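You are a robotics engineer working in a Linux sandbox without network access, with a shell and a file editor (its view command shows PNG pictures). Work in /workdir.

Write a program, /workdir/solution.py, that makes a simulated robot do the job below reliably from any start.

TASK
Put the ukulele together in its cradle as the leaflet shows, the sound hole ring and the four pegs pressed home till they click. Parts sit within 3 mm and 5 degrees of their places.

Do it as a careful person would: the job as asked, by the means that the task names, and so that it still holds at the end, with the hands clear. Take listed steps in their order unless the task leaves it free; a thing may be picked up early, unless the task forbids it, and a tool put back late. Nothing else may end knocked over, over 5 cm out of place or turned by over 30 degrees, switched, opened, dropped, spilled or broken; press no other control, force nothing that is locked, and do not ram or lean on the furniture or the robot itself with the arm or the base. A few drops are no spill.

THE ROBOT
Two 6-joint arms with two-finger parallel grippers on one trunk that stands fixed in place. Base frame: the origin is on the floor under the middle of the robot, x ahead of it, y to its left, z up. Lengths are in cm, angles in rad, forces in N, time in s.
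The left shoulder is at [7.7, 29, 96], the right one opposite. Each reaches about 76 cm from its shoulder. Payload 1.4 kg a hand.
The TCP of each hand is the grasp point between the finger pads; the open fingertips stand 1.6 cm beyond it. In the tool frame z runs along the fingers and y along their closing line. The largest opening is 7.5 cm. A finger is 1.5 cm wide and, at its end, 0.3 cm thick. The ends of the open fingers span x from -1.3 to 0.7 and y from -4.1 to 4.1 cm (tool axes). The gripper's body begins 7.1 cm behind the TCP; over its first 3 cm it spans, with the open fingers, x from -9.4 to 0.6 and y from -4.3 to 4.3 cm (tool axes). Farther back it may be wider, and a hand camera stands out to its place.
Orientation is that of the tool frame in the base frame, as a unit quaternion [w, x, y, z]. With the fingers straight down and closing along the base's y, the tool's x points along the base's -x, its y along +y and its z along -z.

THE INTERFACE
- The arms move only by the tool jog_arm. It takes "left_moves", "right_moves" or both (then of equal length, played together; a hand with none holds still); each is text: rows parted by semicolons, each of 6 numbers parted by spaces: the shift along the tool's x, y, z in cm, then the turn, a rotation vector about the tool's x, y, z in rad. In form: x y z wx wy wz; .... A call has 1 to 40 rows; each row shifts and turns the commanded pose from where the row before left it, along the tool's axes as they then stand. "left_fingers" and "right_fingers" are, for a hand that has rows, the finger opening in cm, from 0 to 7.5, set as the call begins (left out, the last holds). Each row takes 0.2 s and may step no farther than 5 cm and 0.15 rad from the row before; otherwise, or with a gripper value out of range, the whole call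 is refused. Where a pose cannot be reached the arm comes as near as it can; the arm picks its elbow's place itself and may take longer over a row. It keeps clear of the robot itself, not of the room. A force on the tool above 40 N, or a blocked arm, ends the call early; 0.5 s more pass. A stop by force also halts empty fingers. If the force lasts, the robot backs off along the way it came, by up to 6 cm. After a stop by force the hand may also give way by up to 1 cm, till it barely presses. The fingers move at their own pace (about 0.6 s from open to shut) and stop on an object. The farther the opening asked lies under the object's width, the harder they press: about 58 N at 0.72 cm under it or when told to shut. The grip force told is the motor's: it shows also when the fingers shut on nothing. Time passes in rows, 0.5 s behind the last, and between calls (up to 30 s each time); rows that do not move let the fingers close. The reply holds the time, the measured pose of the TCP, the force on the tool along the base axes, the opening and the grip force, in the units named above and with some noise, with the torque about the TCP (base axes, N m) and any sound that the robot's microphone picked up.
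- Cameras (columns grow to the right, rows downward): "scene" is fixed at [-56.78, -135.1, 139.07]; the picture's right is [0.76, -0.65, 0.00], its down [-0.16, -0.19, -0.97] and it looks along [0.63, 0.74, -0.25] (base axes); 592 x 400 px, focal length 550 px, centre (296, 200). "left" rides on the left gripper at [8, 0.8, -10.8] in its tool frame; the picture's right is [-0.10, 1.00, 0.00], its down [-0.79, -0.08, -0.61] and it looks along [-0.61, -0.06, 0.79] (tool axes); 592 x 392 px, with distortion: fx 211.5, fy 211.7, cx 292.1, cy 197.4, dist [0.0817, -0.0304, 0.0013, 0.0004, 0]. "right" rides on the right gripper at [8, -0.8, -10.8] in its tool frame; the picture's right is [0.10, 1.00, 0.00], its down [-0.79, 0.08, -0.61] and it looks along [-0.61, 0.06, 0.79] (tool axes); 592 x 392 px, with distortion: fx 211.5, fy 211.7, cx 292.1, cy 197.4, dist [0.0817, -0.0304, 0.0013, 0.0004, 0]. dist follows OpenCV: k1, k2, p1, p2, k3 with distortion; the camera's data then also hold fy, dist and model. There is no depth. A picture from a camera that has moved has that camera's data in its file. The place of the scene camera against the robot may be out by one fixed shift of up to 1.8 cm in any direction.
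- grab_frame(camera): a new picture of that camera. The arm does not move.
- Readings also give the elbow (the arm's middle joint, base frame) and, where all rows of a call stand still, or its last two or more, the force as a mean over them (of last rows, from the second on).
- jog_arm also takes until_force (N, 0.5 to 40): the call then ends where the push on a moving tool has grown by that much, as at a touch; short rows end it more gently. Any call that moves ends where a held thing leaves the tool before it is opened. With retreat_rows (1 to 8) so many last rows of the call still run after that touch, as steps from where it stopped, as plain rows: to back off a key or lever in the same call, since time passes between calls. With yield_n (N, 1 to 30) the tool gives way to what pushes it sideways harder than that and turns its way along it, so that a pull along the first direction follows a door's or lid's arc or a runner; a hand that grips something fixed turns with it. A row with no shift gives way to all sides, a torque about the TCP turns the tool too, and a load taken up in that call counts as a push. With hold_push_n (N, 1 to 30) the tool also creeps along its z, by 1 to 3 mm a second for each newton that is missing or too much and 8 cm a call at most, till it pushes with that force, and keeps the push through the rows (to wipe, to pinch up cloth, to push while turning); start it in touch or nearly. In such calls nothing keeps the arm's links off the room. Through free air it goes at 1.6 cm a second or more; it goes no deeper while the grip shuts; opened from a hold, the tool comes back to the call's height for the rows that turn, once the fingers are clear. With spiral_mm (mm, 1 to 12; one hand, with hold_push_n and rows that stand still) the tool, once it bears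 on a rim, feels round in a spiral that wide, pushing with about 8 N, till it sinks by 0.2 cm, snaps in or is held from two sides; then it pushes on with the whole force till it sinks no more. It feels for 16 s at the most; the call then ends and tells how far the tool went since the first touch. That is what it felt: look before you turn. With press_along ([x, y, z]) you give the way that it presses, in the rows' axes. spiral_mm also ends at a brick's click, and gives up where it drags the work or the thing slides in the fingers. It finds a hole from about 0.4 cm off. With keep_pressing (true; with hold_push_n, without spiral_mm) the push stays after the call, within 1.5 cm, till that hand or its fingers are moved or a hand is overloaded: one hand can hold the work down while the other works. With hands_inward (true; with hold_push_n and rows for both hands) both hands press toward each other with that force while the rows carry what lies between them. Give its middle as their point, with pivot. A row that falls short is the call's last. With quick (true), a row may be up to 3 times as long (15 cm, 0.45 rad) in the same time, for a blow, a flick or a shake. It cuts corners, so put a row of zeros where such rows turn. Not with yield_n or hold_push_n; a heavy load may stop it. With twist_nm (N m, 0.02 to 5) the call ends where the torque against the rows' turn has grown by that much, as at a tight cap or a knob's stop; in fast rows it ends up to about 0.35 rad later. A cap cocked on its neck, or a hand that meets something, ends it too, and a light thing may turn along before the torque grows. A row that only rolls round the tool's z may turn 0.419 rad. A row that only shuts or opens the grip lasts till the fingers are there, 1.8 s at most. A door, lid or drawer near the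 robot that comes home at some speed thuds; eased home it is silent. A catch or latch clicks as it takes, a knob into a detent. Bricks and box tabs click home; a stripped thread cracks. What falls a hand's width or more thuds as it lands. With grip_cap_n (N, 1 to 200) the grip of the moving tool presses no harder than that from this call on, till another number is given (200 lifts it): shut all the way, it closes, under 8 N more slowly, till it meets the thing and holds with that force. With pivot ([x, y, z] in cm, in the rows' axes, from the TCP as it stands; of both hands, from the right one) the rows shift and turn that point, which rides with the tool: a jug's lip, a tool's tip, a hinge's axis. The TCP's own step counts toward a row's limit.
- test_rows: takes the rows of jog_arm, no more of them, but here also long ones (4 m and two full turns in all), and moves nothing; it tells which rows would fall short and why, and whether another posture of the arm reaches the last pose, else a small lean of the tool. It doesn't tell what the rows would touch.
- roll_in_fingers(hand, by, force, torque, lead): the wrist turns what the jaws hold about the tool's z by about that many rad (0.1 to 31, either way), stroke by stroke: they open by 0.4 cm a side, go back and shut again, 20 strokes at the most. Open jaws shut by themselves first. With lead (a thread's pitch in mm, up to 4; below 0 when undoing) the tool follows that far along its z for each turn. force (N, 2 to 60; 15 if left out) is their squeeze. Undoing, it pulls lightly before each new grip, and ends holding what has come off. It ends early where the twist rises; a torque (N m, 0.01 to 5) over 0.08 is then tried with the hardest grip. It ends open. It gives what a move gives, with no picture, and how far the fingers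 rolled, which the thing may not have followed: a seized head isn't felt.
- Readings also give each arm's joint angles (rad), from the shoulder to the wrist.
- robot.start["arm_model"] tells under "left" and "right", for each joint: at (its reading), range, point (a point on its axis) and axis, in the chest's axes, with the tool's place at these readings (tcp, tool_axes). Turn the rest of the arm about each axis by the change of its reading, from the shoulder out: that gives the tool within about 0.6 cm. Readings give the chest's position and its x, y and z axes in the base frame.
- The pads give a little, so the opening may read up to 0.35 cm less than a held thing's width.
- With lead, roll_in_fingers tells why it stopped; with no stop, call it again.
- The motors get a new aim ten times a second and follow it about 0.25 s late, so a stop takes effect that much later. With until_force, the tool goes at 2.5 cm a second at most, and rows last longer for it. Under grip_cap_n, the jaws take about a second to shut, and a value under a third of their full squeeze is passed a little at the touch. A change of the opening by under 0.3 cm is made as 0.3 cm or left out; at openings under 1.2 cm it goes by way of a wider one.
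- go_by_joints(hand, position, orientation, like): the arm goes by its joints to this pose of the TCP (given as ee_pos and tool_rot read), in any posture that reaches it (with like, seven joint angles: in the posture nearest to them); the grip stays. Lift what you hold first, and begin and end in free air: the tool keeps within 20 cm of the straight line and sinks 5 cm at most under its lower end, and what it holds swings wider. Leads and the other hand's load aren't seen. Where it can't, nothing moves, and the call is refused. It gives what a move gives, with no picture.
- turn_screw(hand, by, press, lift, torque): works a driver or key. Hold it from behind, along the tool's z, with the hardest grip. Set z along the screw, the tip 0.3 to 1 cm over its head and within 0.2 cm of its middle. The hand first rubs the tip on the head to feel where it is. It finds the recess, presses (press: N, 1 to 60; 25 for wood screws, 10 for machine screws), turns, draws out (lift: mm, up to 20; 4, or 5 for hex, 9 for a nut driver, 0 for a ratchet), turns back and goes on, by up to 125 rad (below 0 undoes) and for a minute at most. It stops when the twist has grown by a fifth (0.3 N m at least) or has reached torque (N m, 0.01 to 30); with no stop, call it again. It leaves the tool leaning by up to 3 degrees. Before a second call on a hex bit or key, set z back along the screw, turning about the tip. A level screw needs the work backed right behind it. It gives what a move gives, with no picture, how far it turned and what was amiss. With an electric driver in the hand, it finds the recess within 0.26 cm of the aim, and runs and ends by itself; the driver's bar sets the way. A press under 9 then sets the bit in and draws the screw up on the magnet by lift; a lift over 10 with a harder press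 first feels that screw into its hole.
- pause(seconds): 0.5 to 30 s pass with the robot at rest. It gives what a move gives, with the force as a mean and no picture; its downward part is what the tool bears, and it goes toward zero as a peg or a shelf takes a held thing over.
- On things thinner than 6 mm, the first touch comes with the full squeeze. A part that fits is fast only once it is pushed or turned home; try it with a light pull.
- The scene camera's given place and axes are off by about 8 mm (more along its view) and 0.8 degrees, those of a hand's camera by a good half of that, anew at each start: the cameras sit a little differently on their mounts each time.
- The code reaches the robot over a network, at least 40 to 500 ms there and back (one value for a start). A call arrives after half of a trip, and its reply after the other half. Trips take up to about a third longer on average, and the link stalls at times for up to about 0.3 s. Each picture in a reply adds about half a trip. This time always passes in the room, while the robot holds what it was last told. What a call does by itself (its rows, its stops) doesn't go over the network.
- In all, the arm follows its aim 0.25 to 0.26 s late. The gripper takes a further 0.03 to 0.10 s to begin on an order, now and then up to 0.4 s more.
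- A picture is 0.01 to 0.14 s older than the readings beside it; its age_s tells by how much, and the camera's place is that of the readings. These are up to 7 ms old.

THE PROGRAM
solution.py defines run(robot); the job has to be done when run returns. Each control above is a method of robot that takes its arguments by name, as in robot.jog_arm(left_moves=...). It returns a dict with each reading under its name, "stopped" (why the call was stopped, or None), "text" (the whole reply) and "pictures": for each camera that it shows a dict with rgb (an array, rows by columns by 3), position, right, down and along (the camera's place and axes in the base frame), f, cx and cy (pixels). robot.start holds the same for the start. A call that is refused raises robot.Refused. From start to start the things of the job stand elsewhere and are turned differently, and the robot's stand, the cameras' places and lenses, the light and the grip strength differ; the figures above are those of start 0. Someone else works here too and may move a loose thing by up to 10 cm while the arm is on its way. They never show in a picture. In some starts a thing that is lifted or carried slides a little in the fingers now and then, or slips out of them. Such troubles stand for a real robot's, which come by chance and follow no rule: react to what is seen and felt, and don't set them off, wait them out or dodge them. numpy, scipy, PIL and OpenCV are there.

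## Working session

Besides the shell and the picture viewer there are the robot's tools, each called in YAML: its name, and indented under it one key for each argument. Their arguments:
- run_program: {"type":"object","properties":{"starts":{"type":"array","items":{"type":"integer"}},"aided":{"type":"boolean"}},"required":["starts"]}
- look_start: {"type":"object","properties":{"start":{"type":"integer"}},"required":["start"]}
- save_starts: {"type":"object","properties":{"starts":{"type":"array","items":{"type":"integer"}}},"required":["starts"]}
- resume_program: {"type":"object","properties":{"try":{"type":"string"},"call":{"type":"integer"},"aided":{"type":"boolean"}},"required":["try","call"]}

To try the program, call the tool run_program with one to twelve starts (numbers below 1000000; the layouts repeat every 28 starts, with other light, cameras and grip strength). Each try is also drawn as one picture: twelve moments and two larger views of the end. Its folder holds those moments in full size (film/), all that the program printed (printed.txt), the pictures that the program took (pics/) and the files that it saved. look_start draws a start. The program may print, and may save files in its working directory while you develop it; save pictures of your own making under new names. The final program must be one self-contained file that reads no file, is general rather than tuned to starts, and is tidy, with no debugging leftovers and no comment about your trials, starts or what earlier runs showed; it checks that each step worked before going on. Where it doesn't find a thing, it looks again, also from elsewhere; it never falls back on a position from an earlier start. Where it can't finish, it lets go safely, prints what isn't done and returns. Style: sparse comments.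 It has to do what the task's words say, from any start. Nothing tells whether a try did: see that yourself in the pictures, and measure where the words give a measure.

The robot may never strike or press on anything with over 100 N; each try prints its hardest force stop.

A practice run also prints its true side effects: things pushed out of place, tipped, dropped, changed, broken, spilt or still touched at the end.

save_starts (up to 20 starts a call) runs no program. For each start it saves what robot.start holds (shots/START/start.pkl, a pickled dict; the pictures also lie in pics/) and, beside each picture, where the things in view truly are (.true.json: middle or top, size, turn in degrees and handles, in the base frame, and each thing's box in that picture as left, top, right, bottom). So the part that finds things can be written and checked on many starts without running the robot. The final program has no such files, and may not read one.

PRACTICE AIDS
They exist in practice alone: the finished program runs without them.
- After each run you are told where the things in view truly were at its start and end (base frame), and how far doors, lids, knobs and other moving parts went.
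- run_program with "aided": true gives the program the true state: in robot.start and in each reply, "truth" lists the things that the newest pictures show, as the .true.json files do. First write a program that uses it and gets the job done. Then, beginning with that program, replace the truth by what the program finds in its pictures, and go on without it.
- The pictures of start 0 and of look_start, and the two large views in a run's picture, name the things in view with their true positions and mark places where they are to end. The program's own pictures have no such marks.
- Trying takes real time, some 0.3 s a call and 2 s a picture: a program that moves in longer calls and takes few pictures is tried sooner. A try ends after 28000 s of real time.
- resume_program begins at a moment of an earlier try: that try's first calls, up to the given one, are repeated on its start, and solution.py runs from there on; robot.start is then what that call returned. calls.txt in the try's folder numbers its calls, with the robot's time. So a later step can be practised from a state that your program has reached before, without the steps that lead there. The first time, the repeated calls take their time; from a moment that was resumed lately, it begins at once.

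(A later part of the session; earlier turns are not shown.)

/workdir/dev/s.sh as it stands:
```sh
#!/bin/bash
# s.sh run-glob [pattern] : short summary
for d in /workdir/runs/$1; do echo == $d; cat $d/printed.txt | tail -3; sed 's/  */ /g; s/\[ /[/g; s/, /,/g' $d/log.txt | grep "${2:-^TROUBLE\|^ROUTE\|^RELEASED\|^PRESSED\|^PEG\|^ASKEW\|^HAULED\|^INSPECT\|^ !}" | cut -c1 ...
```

run_program:
  starts: [0,18]
  aided: true

```text
start 0: the program ran to its end; ended at 1361 s after 639 calls; force stops 0; side effects: none; picture: runs/040_start0/film.png
truly, at the start (base frame, cm): ukulele neck middle [40.1, -21.1, 75.7], turned -84.0 degrees; ukulele fretboard middle [45.0, 25.0, 76.0], turned -90.0 degrees; ebony string nut middle [59.5, 33.5, 76.2], turned -90.0 degrees; ukulele bridge middle [44.6, 10.2, 75.4], turned -71.0 degrees; sound hole ring middle [52.5, 31.2, 75.4], turned -17.0 degrees; friction peg middle [56.3, -35.0, 76.5], turned 0.0 degrees; friction peg middle [60.5, -35.0, 76.5], turned 0.0 degrees; friction peg middle [64.7, -35.0, 76.5], turned 0.0 degrees; friction peg middle [68.9, -35.0, 76.5], turned 0.0 degrees; ukulele work board middle [56.5, -1.0, 76.9], turned -90.0 degrees; ukulele body middle [63.0, 13.0, 78.0], turned -90.0 degrees
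truly, at the end (base frame, cm): ukulele neck middle [48.2, -14.3, 78.7], turned -97.0 degrees; ukulele fretboard middle [43.9, -6.6, 79.4], turned -157.0 degrees; ebony string nut middle [38.1, -18.3, 75.1], turned 171.0 degrees; sound hole ring middle [43.1, 30.7, 75.4], turned -23.0 degrees; friction peg middle [39.8, -35.5, 76.5], turned -5.0 degrees; friction peg middle [44.0, -35.9, 76.5], turned -5.0 degrees; friction peg middle [48.2, -36.4, 76.5], turned -5.0 degrees; friction peg middle [52.3, -36.8, 76.5], turned -5.0 degrees; ukulele work board middle [43.6, -1.7, 76.9], turned -96.0 degrees; ukulele body middle [51.5, 11.7, 78.0], turned -98.0 degrees
truly, parts that move: teal box left front ear turns from 90 (shut) to 0 (open) degrees: -0 at the start, -0 to -0 on the way, -0 at the end
Checking the work so far, since the nut was not found

start 18: the program ran to its end; ended at 550 s after 335 calls; force stops 0; side effects: uk fretboard on the floor; uk body is still touched; uk neck is still touched; picture: runs/040_start18/film.png
truly, at the start (base frame, cm): ukulele neck middle [46.5, -24.2, 77.2], turned -90.0 degrees; ukulele fretboard middle [45.0, 20.0, 76.0], turned -90.0 degrees; ebony string nut middle [59.5, 28.5, 76.2], turned -90.0 degrees; ukulele bridge middle [39.6, 12.2, 75.0], turned -178.0 degrees; sound hole ring middle [52.0, 34.5, 75.3], turned -165.0 degrees; friction peg middle [56.3, -40.0, 76.5], turned 0.0 degrees; friction peg middle [60.5, -40.0, 76.5], turned 0.0 degrees; friction peg middle [64.7, -40.0, 76.5], turned 0.0 degrees; friction peg middle [68.9, -40.0, 76.5], turned 0.0 degrees
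truly, at the end (base frame, cm): ukulele neck middle [34.5, -5.0, 79.5], turned -98.0 degrees; ukulele fretboard middle [29.1, 3.7, 2.9], turned 134.0 degrees; ukulele bridge middle [29.8, 2.9, 75.4], turned 173.0 degrees; bridge saddle middle [75.8, 23.4, 74.5], turned 56.0 degrees; friction peg middle [37.6, -39.2, 76.5], turned -5.0 degrees; friction peg middle [41.7, -39.7, 76.5], turned -5.0 degrees; friction peg middle [45.9, -40.2, 76.5], turned -5.0 degrees; friction peg middle [50.1, -40.7, 76.5], turned -5.0 degrees; ukulele body middle [37.9, 21.0, 78.9], turned -97.0 degrees; ukulele work board middle [41.6, -5.5, 76.9], turned -97.0 degrees; patch chart middle [59.9, -12.3, 55.8], turned -90.0 degrees; blue patch plug middle [65.5, 38.2, 74.7], turned -90.0 degrees
Checking the work so far, since the left arm was stopped: stopped in row 5 (left hand): the arm was blocked; the commanded pose is now the measured one
```

```bash
cd /workdir/dev; ./s.sh '040_start*' '^TROUBLE\|^ROUTE\|^RELEASED\|^insert\|^against\|^CONFIRM\|^HAUL\|^CHECK\|^wipe\|^ !\|^touch' 190
```

```text
== /workdir/runs/040_start0
Checking the work so far, since the nut was not found
CHECKPOINT 1 done 0 call 19 pics 7 t 88
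ROUTE neck 3.82 left lean/tilt [-15.00 0.00] [0.00 -1.57 0.40] [-22.81 -33.93 0.76] [-13.00 13.04 4.43]
HAUL left -8.68 4.69 [4.00 20.50 0.25] 45.00
HAUL right -14.02 5.20 [1.50 -27.00 2.60] 40.00
HAULED [11.28 2.73] 6.30 [-52.76 -16.63 -75.27] T[51.6,11.5,78.0] y-96.0 t0 T[38.6,12.0,76.2] y-96.0 t5
HAULED [11.28 2.73] 6.30 [-46.05 -15.91 -75.43] T[51.6,11.5,78.0] y-96.0 t0 T[38.6,12.0,76.2] y-96.0 t5
CHECKPOINT 2 done 0 call 136 pics 16 t 294
CHECKPOINT 3 done 0 call 136 pics 16 t 294
ROUTE neck 0.51 left lean/tilt [-30.00 0.00] [0.00 -1.43 0.40] [-12.85 -0.96 1.41] True
insert neck 0 True 0.04 [0.01 -0.05 0.00] T[48.5,-14.6,78.7] y-97.0 t0 T[48.5,-14.6,78.7] y-97.0 t0
RELEASED neck False T[48.5,-14.6,78.7] y-97.0 t0 T[48.5,-14.6,78.7] y-97.0 t0
CHECKPOINT 4 done 1 call 214 pics 24 t 399
ROUTE fretboard 1.18 left lean/tilt [-37.50 0.00] [0.00 -6.97 1.70] [-18.03 11.93 1.09] True
wipe 0 False 0.42 -0.02 [-0.18 -0.28 -0.00] T[49.3,-7.9,80.7] y-97.0 t0 T[48.5,-14.7,78.6] y-97.0 t0
insert fretboard 0 True -0.02 [-0.18 -0.28 -0.00] T[49.3,-7.9,80.7] y-97.0 t0 T[48.5,-14.7,78.6] y-97.0 t0
RELEASED fretboard False T[49.3,-7.9,80.8] y-97.0 t0 T[48.5,-14.7,78.7] y-97.0 t0
CONFIRM fretboard 0.96 1011 0.78 0.76 [0.38 0.24 -0.89] 16.45 [-0.12 0.01 0.00 0.45] [-0.43 -0.11 -0.04] T[49.3,-7.9,80.8] y-97.0 t0 T[48.5,-14.7,78.7] y-97.0 t0
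CONFIRM fretboard 0.85 750 1.08 1.00 [0.86 0.16 -0.48] 18.17 [-0.12 0.00 0.04 1.44] [-0.32 1.40 -0.03] T[49.3,-7.9,80.8] y-97.0 t0 T[48.5,-14.7,78.7] y-97.0 t0
CHECKPOINT 5 done 2 call 281 pics 31 t 491
ROUTE nut 1.75 left lean/tilt [-52.50 0.00] [-0.76 0.00 2.22] [-3.53 20.51 1.30] True
against True 0.60 [0.04 0.18 0.00] T[47.9,-18.4,81.3] y-97.0 t1 T[48.5,-14.6,78.7] y-97.0 t0
insert nut 0 True 0.26 [-0.12 0.22 -0.00] T[47.7,-18.3,81.1] y-97.0 t0 T[48.6,-14.6,78.7] y-97.0 t0
RELEASED nut False T[48.1,-18.5,81.0] y-97.0 t23 T[48.5,-14.7,78.7] y-97.0 t0
CONFIRM nut 0.82 54 1.03 0.93 [0.50 0.20 -0.84] 22.08 [0.12 0.06 -0.00 14.11] [-14.07 1.04 -0.10] T[48.1,-18.5,81.0] y-97.0 t23 T[48.5,-14.7,78.7] y-97.0 t0
CONFIRM lean 0.36
CONFIRM nut 0.43 31 0.98 0.80 [0.82 0.24 -0.52] 13.77 [0.24 0.07 -0.19 13.50] [-13.28 2.06 -1.34] T[48.1,-18.5,81.0] y-97.0 t23 T[48.5,-14.7,78.7] y-97.0 t0
CONFIRM lean 0.52
CONFIRM nut 0.95 50 1.07 0.94 [0.52 0.28 -0.81] 20.57 [0.07 0.05 0.09 12.81] [-12.67 1.89 0.34] T[48.1,-18.5,81.0] y-97.0 t23 T[48.5,-14.7,78.7] y-97.0 t0
CONFIRM lean 0.18
CONFIRM nut 0.86 42 0.95 0.99 [0.71 0.17 -0.68] 14.14 [0.05 0.02 0.18 12.51] [-12.50 0.48 -0.30] T[48.1,-18.5,81.0] y-97.0 t23 T[48.5,-14.7,78.7] y-97.0 t0
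CONFIRM lean 0.68
ROUTE nut 1.32 right lean/tilt [-22.50 0.00] [0.00 -0.41 2.12] [-0.20 -30.09 6.12] True
against False 0.58 [0.19 0.68 -0.00] T[48.3,-18.1,81.4] y-97.0 t4 T[48.5,-14.7,78.7] y-97.0 t0
insert nut 0 False 0.58 [0.19 0.68 -0.00] T[48.3,-18.1,81.4] y-97.0 t4 T[48.5,-14.7,78.7] y-97.0 t0
against False 0.56 [-0.07 0.72 0.00] T[48.1,-18.0,81.5] y-97.0 t5 T[48.5,-14.7,78.7] y-97.0 t0
insert nut 1 False 0.56 [-0.07 0.72 0.00] T[48.1,-18.0,81.5] y-97.0 t5 T[48.5,-14.7,78.7] y-97.0 t0
against False 0.50 [-0.02 0.69 0.00] T[48.1,-18.1,81.5] y-97.0 t7 T[48.5,-14.7,78.7] y-97.0 t0
insert nut 2 False 0.50 [-0.02 0.69 0.00] T[48.1,-18.1,81.5] y-97.0 t7 T[48.5,-14.7,78.7] y-97.0 t0
against False 0.55 [0.20 0.78 -0.00] T[48.3,-17.9,81.5] y-97.0 t7 T[48.5,-14.7,78.7] y-97.0 t0
insert nut 3 False 0.55 [0.20 0.78 -0.00] T[48.3,-17.9,81.5] y-97.0 t7 T[48.5,-14.7,78.7] y-97.0 t0
TROUBLE fill the nut does not go in
ROUTE nut 0.30 right lean/tilt [0.00 0.00] [0.04 0.00 2.33] [-10.23 -31.14 0.52] True
 ! stopped in row 5 (right hand): the held thing left the tool; the commanded pose is now the measured one
TROUBLE fill the right arm was stopped: stopped in row 5 (right hand): the held thing left the tool; the commanded pose is now the measured one
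ROUTE nut 0.76 right lean/tilt [-37.50 0.00] [0.50 0.00 2.39] [-9.74 -31.22 0.52] True
TROUBLE fill the nut was missed
TROUBLE fill the nut was not found
CHECKPOINT 6 done 2 call 610 pics 94 t 1095
CONFIRM fretboard 0.14 1070 -0.24 0.55 [0.58 0.31 -0.76] 13.95 [-0.16 0.26 0.09 4.12] [-2.24 3.35 -0.84] T[44.4,-6.9,79.6] y-159.0 t25 T[48.2,-14.3,78.7] y-97.0 t0
CONFIRM fretboard 0.12 887 0.22 0.99 [0.83 0.09 -0.55] 17.86 [-0.11 0.28 0.03 3.46] [-1.95 2.78 -0.64] T[44.4,-6.9,79.6] y-159.0 t25 T[48.2,-14.3,78.7] y-97.0 t0
CONFIRM fretboard 0.10 1010 0.48 0.50 [0.54 -0.42 -0.73] 14.08 [-0.16 0.14 -0.14 3.96] [1.08 3.40 -1.73] T[44.4,-6.9,79.6] y-159.0 t25 T[48.2,-14.3,78.7] y-97.0 t0
CONFIRM fretboard 0.17 597 0.21 0.94 [0.86 -0.31 -0.40] 18.37 [-0.03 0.09 -0.32 2.84] [0.54 1.81 -2.12] T[44.4,-6.9,79.6] y-159.0 t25 T[48.2,-14.3,78.7] y-97.0 t0
CHECKPOINT 7 done 1 call 619 pics 98 t 1113
TROUBLE fill the fretboard was not found
TROUBLE fill the fretboard was not found
TROUBLE fill the fretboard was not found
TROUBLE fill the fretboard was not found
== /workdir/runs/040_start18
Checking the work so far, since the left arm was stopped: stopped in row 5 (left hand): the arm was blocked; the commanded pose is now the measured one
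CHECKPOINT 1 done 0 call 27 pics 11 t 104
TROUBLE bring_near the bridge cannot be taken
ROUTE bridge 4.70 left lean/tilt [-15.00 0.00] [0.00 -0.31 1.78] [-23.36 4.06 0.06] [-18.98 -7.00 0.00]
HAUL left -10.37 4.84 [2.80 20.50 0.25] 45.00
HAUL right -15.67 5.20 [1.50 -27.00 2.60] 40.00
HAULED [13.14 3.29] 6.66 [-53.59 -11.79 -74.72] T[49.6,6.3,78.0] y-97.0 t0 T[29.5,-23.7,77.2] y-97.0 t0
HAULED [13.14 3.29] 6.66 [-46.11 -11.70 -74.43] T[49.6,6.3,78.0] y-97.0 t0 T[29.5,-23.7,77.2] y-97.0 t0
CHECKPOINT 2 done 0 call 155 pics 21 t 299
CHECKPOINT 3 done 0 call 158 pics 22 t 306
ROUTE neck 0.86 left lean/tilt [-45.00 0.00] [0.00 -1.35 0.28] [-16.42 -32.24 2.31] True
insert neck 0 False 4.28 [0.05 -0.12 0.00] T[45.9,-19.3,83.9] y-98.0 t8 T[45.9,-19.3,83.9] y-98.0 t8
insert neck 1 False 1.21 [-0.20 -0.12 -0.00] T[45.7,-19.4,79.1] y-98.0 t3 T[45.7,-19.4,79.1] y-98.0 t3
TROUBLE fill a picture does not match the scene
TROUBLE fill a picture does not match the scene
TROUBLE fill a picture does not match the scene
 ! stopped in row 5 (left hand): the arm was blocked; the commanded pose is now the measured one
TROUBLE fill the left arm was stopped: stopped in row 5 (left hand): the arm was blocked; the commanded pose is now the measured one
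TROUBLE recover a picture does not match the scene
TROUBLE recover a picture does not match the scene
 ! heard: thud
TROUBLE recover a picture does not match the scene
```

```bash
cd /workdir/runs/040_start18; awk '/^ROUTE neck/{f=1} f{print}' log.txt | sed 's/  */ /g; s/\[ /[/g; s/, /,/g' | grep -v "snap\|travel" | sed 's/\(T\[[^T]*\) T\[.*/\1/' | cut -c1-170 | sed -n 12,175p
```

```text
look left 0.83 [-0.03 -0.06 0.02 0.02 -0.12 -0.14] body 0.91 140 neck 0.69 142
 held [0.01 0.10 0.02 -2.06 0.28 0.33] [0.22 -26.16 10.25] [-0.06 -2.18] T[46.5,-19.7,84.6] y-97.0 t1
 refit neck 0.69 1.33 1.00
look left 0.83 [0.04 -0.03 0.04 0.10 -0.04 -0.04] body 0.90 142 neck 0.77 134
 held [0.01 -0.10 -0.02 2.23 0.37 -0.40] [-0.18 -26.18 7.78] [-0.40 2.51] T[46.2,-19.6,82.7] y-97.0 t2
 adv 0.56 0 0.00 [0.01 0.00 0.00] [0.26 -11.49 6.26] [-0.12 -0.04 -0.26] T[46.6,-19.8,84.1] y-97.0 t4
 adv 0.58 0.20 0.22 [0.28 -0.11 0.00] [0.53 -11.60 6.28] [-0.50 -0.32 0.42] T[46.8,-20.0,84.2] y-97.0 t5
 adv 0.32 0.40 0.16 [-0.08 0.08 -0.00] [0.17 -11.41 6.02] [0.10 0.08 0.04] T[46.5,-19.8,83.9] y-97.0 t4
 adv 0.35 0.20 0.39 [-0.05 -0.01 -0.00] [0.20 -11.50 6.05] [-0.02 -0.09 -0.05] T[46.5,-19.8,84.0] y-97.0 t4
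 adv 0.04 0.40 0.28 [-0.08 0.01 -0.00] [0.17 -11.48 5.74] [0.22 0.07 0.01] T[46.5,-19.8,83.6] y-97.0 t4
 adv -0.13 0.15 0.26 [0.06 -0.12 0.00] [0.31 -11.60 5.57] [-0.22 -0.26 -0.16] T[46.7,-20.0,83.5] y-97.0 t4
 adv 4.12 0 0.00 [0.06 -0.12 0.00] [0.31 -11.60 5.57] [-0.22 -0.26 -0.16] T[46.7,-20.0,83.5] y-97.0 t4
 adv 4.10 0.15 0.13 [0.07 -0.13 0.00] [0.32 -11.62 5.55] [0.06 -0.31 0.49] T[46.5,-19.9,83.4] y-97.0 t4
 adv 4.09 0.30 0.27 [0.02 -0.09 -0.00] [0.27 -11.58 5.54] [-0.01 -0.21 0.03] T[46.6,-19.9,83.4] y-97.0 t4
 adv 4.07 0.45 0.40 [0.03 -0.10 -0.00] [0.28 -11.59 5.52] [0.02 -0.20 -0.01] T[46.6,-19.9,83.4] y-97.0 t4
 adv 4.06 0.60 0.54 [0.08 -0.06 0.00] [0.33 -11.55 5.51] [-0.04 -0.10 0.27] T[46.6,-19.9,83.3] y-97.0 t4
 adv 1.05 0 0.00 [0.01 0.01 0.00] [0.33 -11.55 5.51] [-0.04 -0.10 0.27] T[46.6,-19.9,83.3] y-97.0 t4
 adv 1.07 0.15 0.17 [0.02 0.02 -0.00] [0.35 -11.55 5.56] [-0.08 -0.13 0.31] T[46.6,-19.9,83.3] y-97.0 t4
 adv 1.05 0.30 0.30 [0.02 0.02 -0.00] [0.34 -11.53 5.57] [-0.09 -0.14 0.30] T[46.6,-19.9,83.3] y-97.0 t4
 adv 0.88 0.45 0.28 [0.04 0.04 0.00] [0.24 -11.39 5.55] [-0.22 -0.39 0.46] T[46.5,-19.7,83.3] y-97.0 t4
 adv 0.76 0.15 0.31 [0.04 0.04 0.00] [0.16 -11.31 5.53] [-0.37 -0.36 0.54] T[46.4,-19.7,83.3] y-97.0 t4
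 adv 0.55 0.30 0.25 [-0.01 -0.01 -0.00] [-0.05 -11.22 5.43] [-0.17 -0.26 0.41] T[46.2,-19.5,83.2] y-97.0 t4
 adv 0.47 0.15 0.32 [-0.03 -0.03 0.00] [-0.12 -11.17 5.37] [-0.21 -0.28 0.44] T[46.2,-19.5,83.1] y-97.0 t4
 adv 0.41 0.30 0.41 [-0.04 -0.04 -0.00] [-0.17 -11.14 5.38] [-0.27 -0.41 0.64] T[46.1,-19.4,83.2] y-97.0 t4
 adv 0.34 0.15 0.49 [-0.04 -0.04 -0.00] [-0.23 -11.09 5.36] [-0.44 -0.52 0.78] T[46.1,-19.4,83.2] y-97.0 t4
 adv 0.27 0.30 0.58 [-0.05 -0.05 0.00] [-0.28 -11.06 5.38] [-0.55 -0.59 1.00] T[46.0,-19.3,83.2] y-97.0 t5
 adv 0.27 0.15 0.72 [-0.05 -0.05 0.00] [-0.28 -11.05 5.38] [-0.67 -0.67 1.13] T[46.0,-19.3,83.3] y-97.0 t5
 adv 0.23 0.30 0.83 [-0.02 -0.02 0.00] [-0.28 -10.99 5.41] [-0.87 -0.79 1.80] T[45.8,-19.3,83.3] y-98.0 t5
 adv 0.18 0.45 0.93 [-0.01 -0.01 -0.00] [-0.31 -10.95 5.45] [-0.97 -0.85 2.06] T[45.8,-19.2,83.4] y-98.0 t6
 adv 0.17 0.60 1.07 [-0.01 -0.01 -0.00] [-0.31 -10.95 5.47] [-1.18 -0.99 2.29] T[45.7,-19.2,83.4] y-98.0 t6
 adv 0.17 0.75 1.22 [-0.00 -0.00 0.00] [-0.31 -10.94 5.49] [-1.24 -1.14 2.58] T[45.7,-19.2,83.5] y-98.0 t6
 adv 0.12 0.90 1.33 [-0.02 -0.02 0.00] [-0.36 -10.93 5.58] [-1.45 -1.36 2.88] T[45.7,-19.2,83.6] y-98.0 t7
 adv 0.88 0 0.00 [0.00 0.00 -0.00] [-0.36 -10.93 5.58] [-1.45 -1.36 2.88] T[45.7,-19.2,83.6] y-98.0 t7
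 adv 0.74 0.20 0.07 [0.01 -0.01 0.00] [-0.34 -10.94 5.44] [-1.38 -1.71 3.00] T[45.6,-19.1,83.6] y-98.0 t7
 adv 0.67 0.20 0.20 [-0.01 -0.02 -0.00] [-0.37 -10.95 5.37] [-1.29 -1.78 3.20] T[45.5,-19.1,83.6] y-98.0 t7
 adv 0.65 0.40 0.37 [-0.01 0.01 -0.00] [-0.37 -10.92 5.34] [-1.37 -1.70 3.11] T[45.5,-19.1,83.5] y-98.0 t7
 adv 0.63 0.60 0.56 [-0.00 0.00 -0.00] [-0.36 -10.92 5.33] [-1.39 -1.72 3.12] T[45.5,-19.1,83.5] y-98.0 t7
 twist 0.00 3.86 [-0.33 0.30 -0.00] T[45.9,-19.2,83.6] y-97.0 t7
 twist 1.50 3.85 [-0.26 0.37 -0.00] T[46.2,-19.2,83.6] y-96.0 t7
 twist 2.00 3.81 [-0.26 0.41 -0.00] T[46.0,-19.2,83.5] y-97.0 t7
 twist 0.50 3.81 [-0.34 0.33 -0.00] T[45.5,-19.1,83.4] y-98.0 t7
 twist -1.00 3.82 [-0.35 0.27 -0.00] T[45.2,-19.1,83.4] y-100.0 t7
 twist -2.00 3.81 [-0.35 0.31 -0.00] T[45.6,-19.1,83.4] y-98.0 t7
 twist -0.50 3.81 [-0.32 0.35 -0.00] T[45.8,-19.2,83.4] y-97.0 t7
look left 0.84 [-0.08 0.10 0.17 0.01 -0.14 0.17] body 0.90 159 neck 0.74 129
 held [0.00 -0.01 0.02 1.06 0.15 -0.02] [-0.55 -26.13 8.98] [6.93 -3.58] T[45.9,-19.3,83.9] y-98.0 t8
insert neck 0 False 4.28 [0.05 -0.12 0.00] T[45.9,-19.3,83.9] y-98.0 t8
look left 0.80 [-0.04 -0.00 -0.10 0.25 0.19 -0.18] body 0.84 149 neck 0.72 136
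 held [0.00 0.08 0.03 -1.87 0.02 0.15] [-0.12 -26.13 8.92] [-0.51 -1.71] T[46.2,-19.4,83.3] y-97.0 t0
 adv 0.33 0 0.00 [0.01 -0.02 0.00] [-0.42 -11.43 6.03] [0.01 -0.02 0.09] T[46.0,-19.5,83.4] y-97.0 t3
 adv 0.08 0.20 -0.05 [-0.03 -0.03 -0.00] [-0.46 -11.45 5.78] [-0.12 -0.10 -0.24] T[46.0,-19.6,83.1] y-97.0 t3
 adv -0.04 0.15 -0.02 [0.06 -0.02 0.00] [-0.37 -11.43 5.66] [-0.03 -0.03 0.35] T[45.9,-19.6,83.0] y-98.0 t2
 adv 4.21 0 0.00 [0.06 -0.02 0.00] [-0.37 -11.43 5.66] [-0.03 -0.03 0.35] T[45.9,-19.6,83.0] y-98.0 t2
 adv 4.13 0.15 0.08 [0.03 -0.05 0.00] [-0.40 -11.46 5.58] [-0.10 -0.08 -0.10] T[46.0,-19.6,83.0] y-97.0 t3
 adv 4.13 0.30 0.22 [0.08 -0.07 0.00] [-0.35 -11.48 5.58] [-0.05 -0.17 0.43] T[45.9,-19.6,82.9] y-98.0 t2
 adv 4.12 0.45 0.36 [0.05 -0.08 0.00] [-0.38 -11.49 5.57] [-0.04 -0.16 0.13] T[46.0,-19.6,82.9] y-97.0 t3
 adv 4.13 0.60 0.52 [0.04 -0.08 0.00] [-0.40 -11.49 5.57] [-0.07 -0.18 0.06] T[46.0,-19.6,82.9] y-97.0 t3
 adv 0.98 0 0.00 [0.05 -0.05 -0.00] [-0.40 -11.49 5.57] [-0.07 -0.18 0.06] T[46.0,-19.6,82.9] y-97.0 t3
 adv 0.93 0.15 0.10 [0.08 -0.08 0.00] [-0.33 -11.49 5.60] [0.03 -0.12 0.09] T[46.0,-19.6,82.9] y-98.0 t3
 adv 0.90 0.30 0.22 [0.09 -0.09 0.00] [-0.31 -11.47 5.59] [0.02 -0.11 0.19] T[46.0,-19.6,82.9] y-98.0 t3
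 adv 0.82 0.45 0.29 [0.10 -0.10 -0.00] [-0.24 -11.42 5.49] [0.35 -0.46 0.21] T[46.0,-19.6,82.8] y-98.0 t3
 adv 0.63 0.15 0.25 [0.03 -0.03 -0.00] [-0.18 -11.21 5.41] [0.32 -0.37 0.06] T[46.1,-19.4,82.6] y-98.0 t3
 adv 0.61 0.15 0.38 [0.03 -0.03 -0.00] [-0.16 -11.20 5.37] [0.34 -0.35 0.13] T[46.1,-19.4,82.6] y-98.0 t3
 adv 0.60 0.30 0.52 [0.03 -0.03 0.00] [-0.15 -11.20 5.36] [0.38 -0.43 0.15] T[46.1,-19.3,82.6] y-98.0 t3
 adv 0.59 0.45 0.66 [0.05 -0.05 0.00] [-0.13 -11.20 5.35] [0.57 -0.45 0.08] T[46.1,-19.3,82.6] y-98.0 t3
 adv 0.55 0.60 0.77 [0.03 -0.03 0.00] [-0.12 -11.16 5.34] [0.73 -0.62 -0.00] T[46.0,-19.3,82.6] y-98.0 t3
 adv 0.55 0.75 0.92 [0.05 -0.05 -0.00] [-0.10 -11.19 5.35] [0.92 -0.61 -0.07] T[46.1,-19.3,82.6] y-98.0 t3
 adv 0.49 0.90 1.01 [0.07 -0.07 -0.00] [-0.03 -11.17 5.38] [1.04 -0.83 -0.05] T[46.1,-19.3,82.7] y-98.0 t3
 adv 0.48 0.15 1.15 [0.08 -0.08 0.00] [-0.02 -11.16 5.35] [1.24 -0.99 -0.13] T[46.1,-19.3,82.7] y-98.0 t4
 adv 0.47 0.30 1.29 [0.08 -0.08 0.00] [-0.01 -11.15 5.36] [1.33 -1.05 -0.11] T[46.1,-19.3,82.8] y-98.0 t4
 adv 0.47 0.45 1.44 [0.09 -0.09 0.00] [-0.00 -11.17 5.34] [1.56 -1.21 -0.26] T[46.1,-19.3,82.8] y-98.0 t4
 adv 0.65 0 0.00 [-0.00 0.00 0.00] [-0.00 -11.17 5.34] [1.56 -1.21 -0.26] T[46.1,-19.3,82.8] y-98.0 t4
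 adv 0.64 0.20 0.19 [-0.01 -0.00 -0.00] [-0.01 -11.17 5.33] [1.65 -1.39 -0.21] T[46.1,-19.3,82.8] y-98.0 t4
 adv 0.59 0.40 0.35 [-0.00 0.00 0.00] [-0.00 -11.16 5.29] [1.66 -1.41 -0.24] T[46.1,-19.3,82.8] y-98.0 t4
 adv 0.58 0.60 0.54 [-0.02 0.01 -0.00] [-0.02 -11.16 5.28] [1.68 -1.40 -0.27] T[46.1,-19.3,82.8] y-98.0 t4
 twist 0.00 3.48 [0.18 0.01 0.00] T[46.4,-19.3,82.4] y-97.0 t4
look left 0.83 [0.04 -0.03 0.05 -0.22 0.03 0.04] body 0.90 169 neck 0.73 107
 held [-0.02 -0.10 0.05 2.98 -0.18 0.33] [0.15 -26.20 7.60] [-4.13 -1.34] T[46.5,-19.4,82.3] y-97.0 t4
 press l 0 2.67 [-0.07 -0.17 -0.00] [0.29 -0.54 -0.35] T[46.1,-19.4,80.8] y-98.0 t2
 press l 0.53 2.56 [-0.08 -0.19 -0.00] [0.22 -0.60 -0.29] T[46.1,-19.5,80.7] y-98.0 t3
 press l 0.75 2.29 [-0.09 -0.12 -0.00] [0.53 -0.49 -0.28] T[46.0,-19.4,80.3] y-98.0 t3
 press l 0.95 2.00 [-0.12 -0.15 -0.00] [0.55 -0.42 -0.32] T[46.0,-19.4,80.0] y-98.0 t3
 press l 1.22 1.74 [-0.10 -0.17 -0.00] [0.55 -0.37 -0.44] T[46.0,-19.4,79.8] y-98.0 t3
 press l 1.69 1.60 [-0.10 -0.16 -0.00] [0.49 0.17 -0.20] T[46.0,-19.4,79.3] y-98.0 t4
 press l 2.28 1.52 [-0.16 -0.28 -0.00] [0.06 0.27 -0.26] T[46.0,-19.5,79.2] y-98.0 t5
 press l 2.87 1.45 [-0.14 -0.30 -0.00] [0.07 0.47 -0.29] T[46.0,-19.5,79.0] y-98.0 t5
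 press l 3.48 1.38 [-0.12 -0.27 -0.00] [0.11 0.49 -0.34] T[46.0,-19.5,78.9] y-98.0 t6
 press l 4.09 1.31 [-0.24 -0.36 -0.00] [-0.30 0.70 -0.28] T[46.1,-19.5,79.0] y-98.0 t5
look left 0.82 [0.01 0.01 -0.03 -0.17 -0.21 0.32] body 0.87 289 neck 0.57 79
 held [-0.01 -0.04 0.11 -0.44 -0.05 -0.14] [-0.36 -26.57 5.78] [-0.14 -1.64] T[46.1,-19.5,79.0] y-98.0 t5
 refit neck 0.75 1.44 0.51
 press l 0.63 1.46 [-0.12 -0.24 -0.00] [0.45 -0.08 0.09] T[45.9,-19.4,79.5] y-98.0 t3
 press l 1.26 1.43 [-0.13 -0.22 -0.00] [0.51 0.11 0.10] T[45.9,-19.4,79.5] y-98.0 t3
 press l 1.51 1.17 [-0.19 -0.19 0.00] [0.48 0.31 0.16] T[45.8,-19.4,79.2] y-98.0 t3
 press l 2.12 1.12 [-0.19 -0.17 0.00] [0.55 0.26 0.04] T[45.8,-19.4,79.2] y-98.0 t3
 press l 2.67 1.03 [-0.20 -0.22 0.00] [0.29 0.67 0.14] T[45.8,-19.4,79.1] y-98.0 t3
 press l 3.29 0.99 [-0.16 -0.19 -0.00] [0.24 0.27 0.20] T[45.8,-19.5,79.0] y-98.0 t4
 press l 3.87 0.92 [-0.11 -0.14 -0.00] [0.42 0.02 0.17] T[45.9,-19.5,79.0] y-98.0 t3
 press l 4.49 0.87 [-0.13 -0.12 0.00] [0.68 0.50 0.07] T[45.8,-19.5,79.0] y-98.0 t3
look left 0.61 [0.02 0.07 0.15 -0.24 0.20 -0.03] body 0.63 279 neck 0.81 28
 held [-0.02 0.01 0.18 2.55 -0.50 0.03] [-0.36 -26.40 4.19] [-0.13 3.07] T[45.7,-19.4,79.1] y-98.0 t3
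insert neck 1 False 1.21 [-0.20 -0.12 -0.00] T[45.7,-19.4,79.1] y-98.0 t3
look left 0.02 [-0.11 0.03 -0.02 0.01 -0.15 0.08] body 0.00 176 neck 0.30 102
TROUBLE fill a picture does not match the scene
look left 0.05 [0.14 0.09 0.05 -0.15 0.25 0.21] body 0.03 180 neck 0.24 78 fretboard 0.00 7 bridge 0.05 178
TROUBLE fill a picture does not match the scene
look left 0.08 [0.17 -0.37 0.07 0.50 0.27 -0.77] body 0.08 210 neck 0.23 79 fretboard 0.00 18 bridge 0.14 133
TROUBLE fill a picture does not match the scene
 ! stopped in row 5 (left hand): the arm was blocked; the commanded pose is now the measured one
TROUBLE fill the left arm was stopped: stopped in row 5 (left hand): the arm was blocked; the commanded pose is now the measured one
look left 0.21 [0.70 -0.33 0.33 3.06 1.04 -1.70] body 0.22 192 neck 0.31 91 fretboard 0.08 242 bridge 0.10 101
TROUBLE recover a picture does not match the scene
look left 0.17 [1.01 0.24 0.43 1.67 1.63 0.29] body 0.15 226 neck 0.21 92 fretboard 0.09 317 bridge 0.04 83
TROUBLE recover a picture does not match the scene
 ! heard: thud
look left 0.23 [0.28 0.03 0.06 0.31 0.44 -0.48] body 0.29 168 neck 0.18 90 fretboard 0.02 241 bridge 0.04 100
TROUBLE recover a picture does not match the scene
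```

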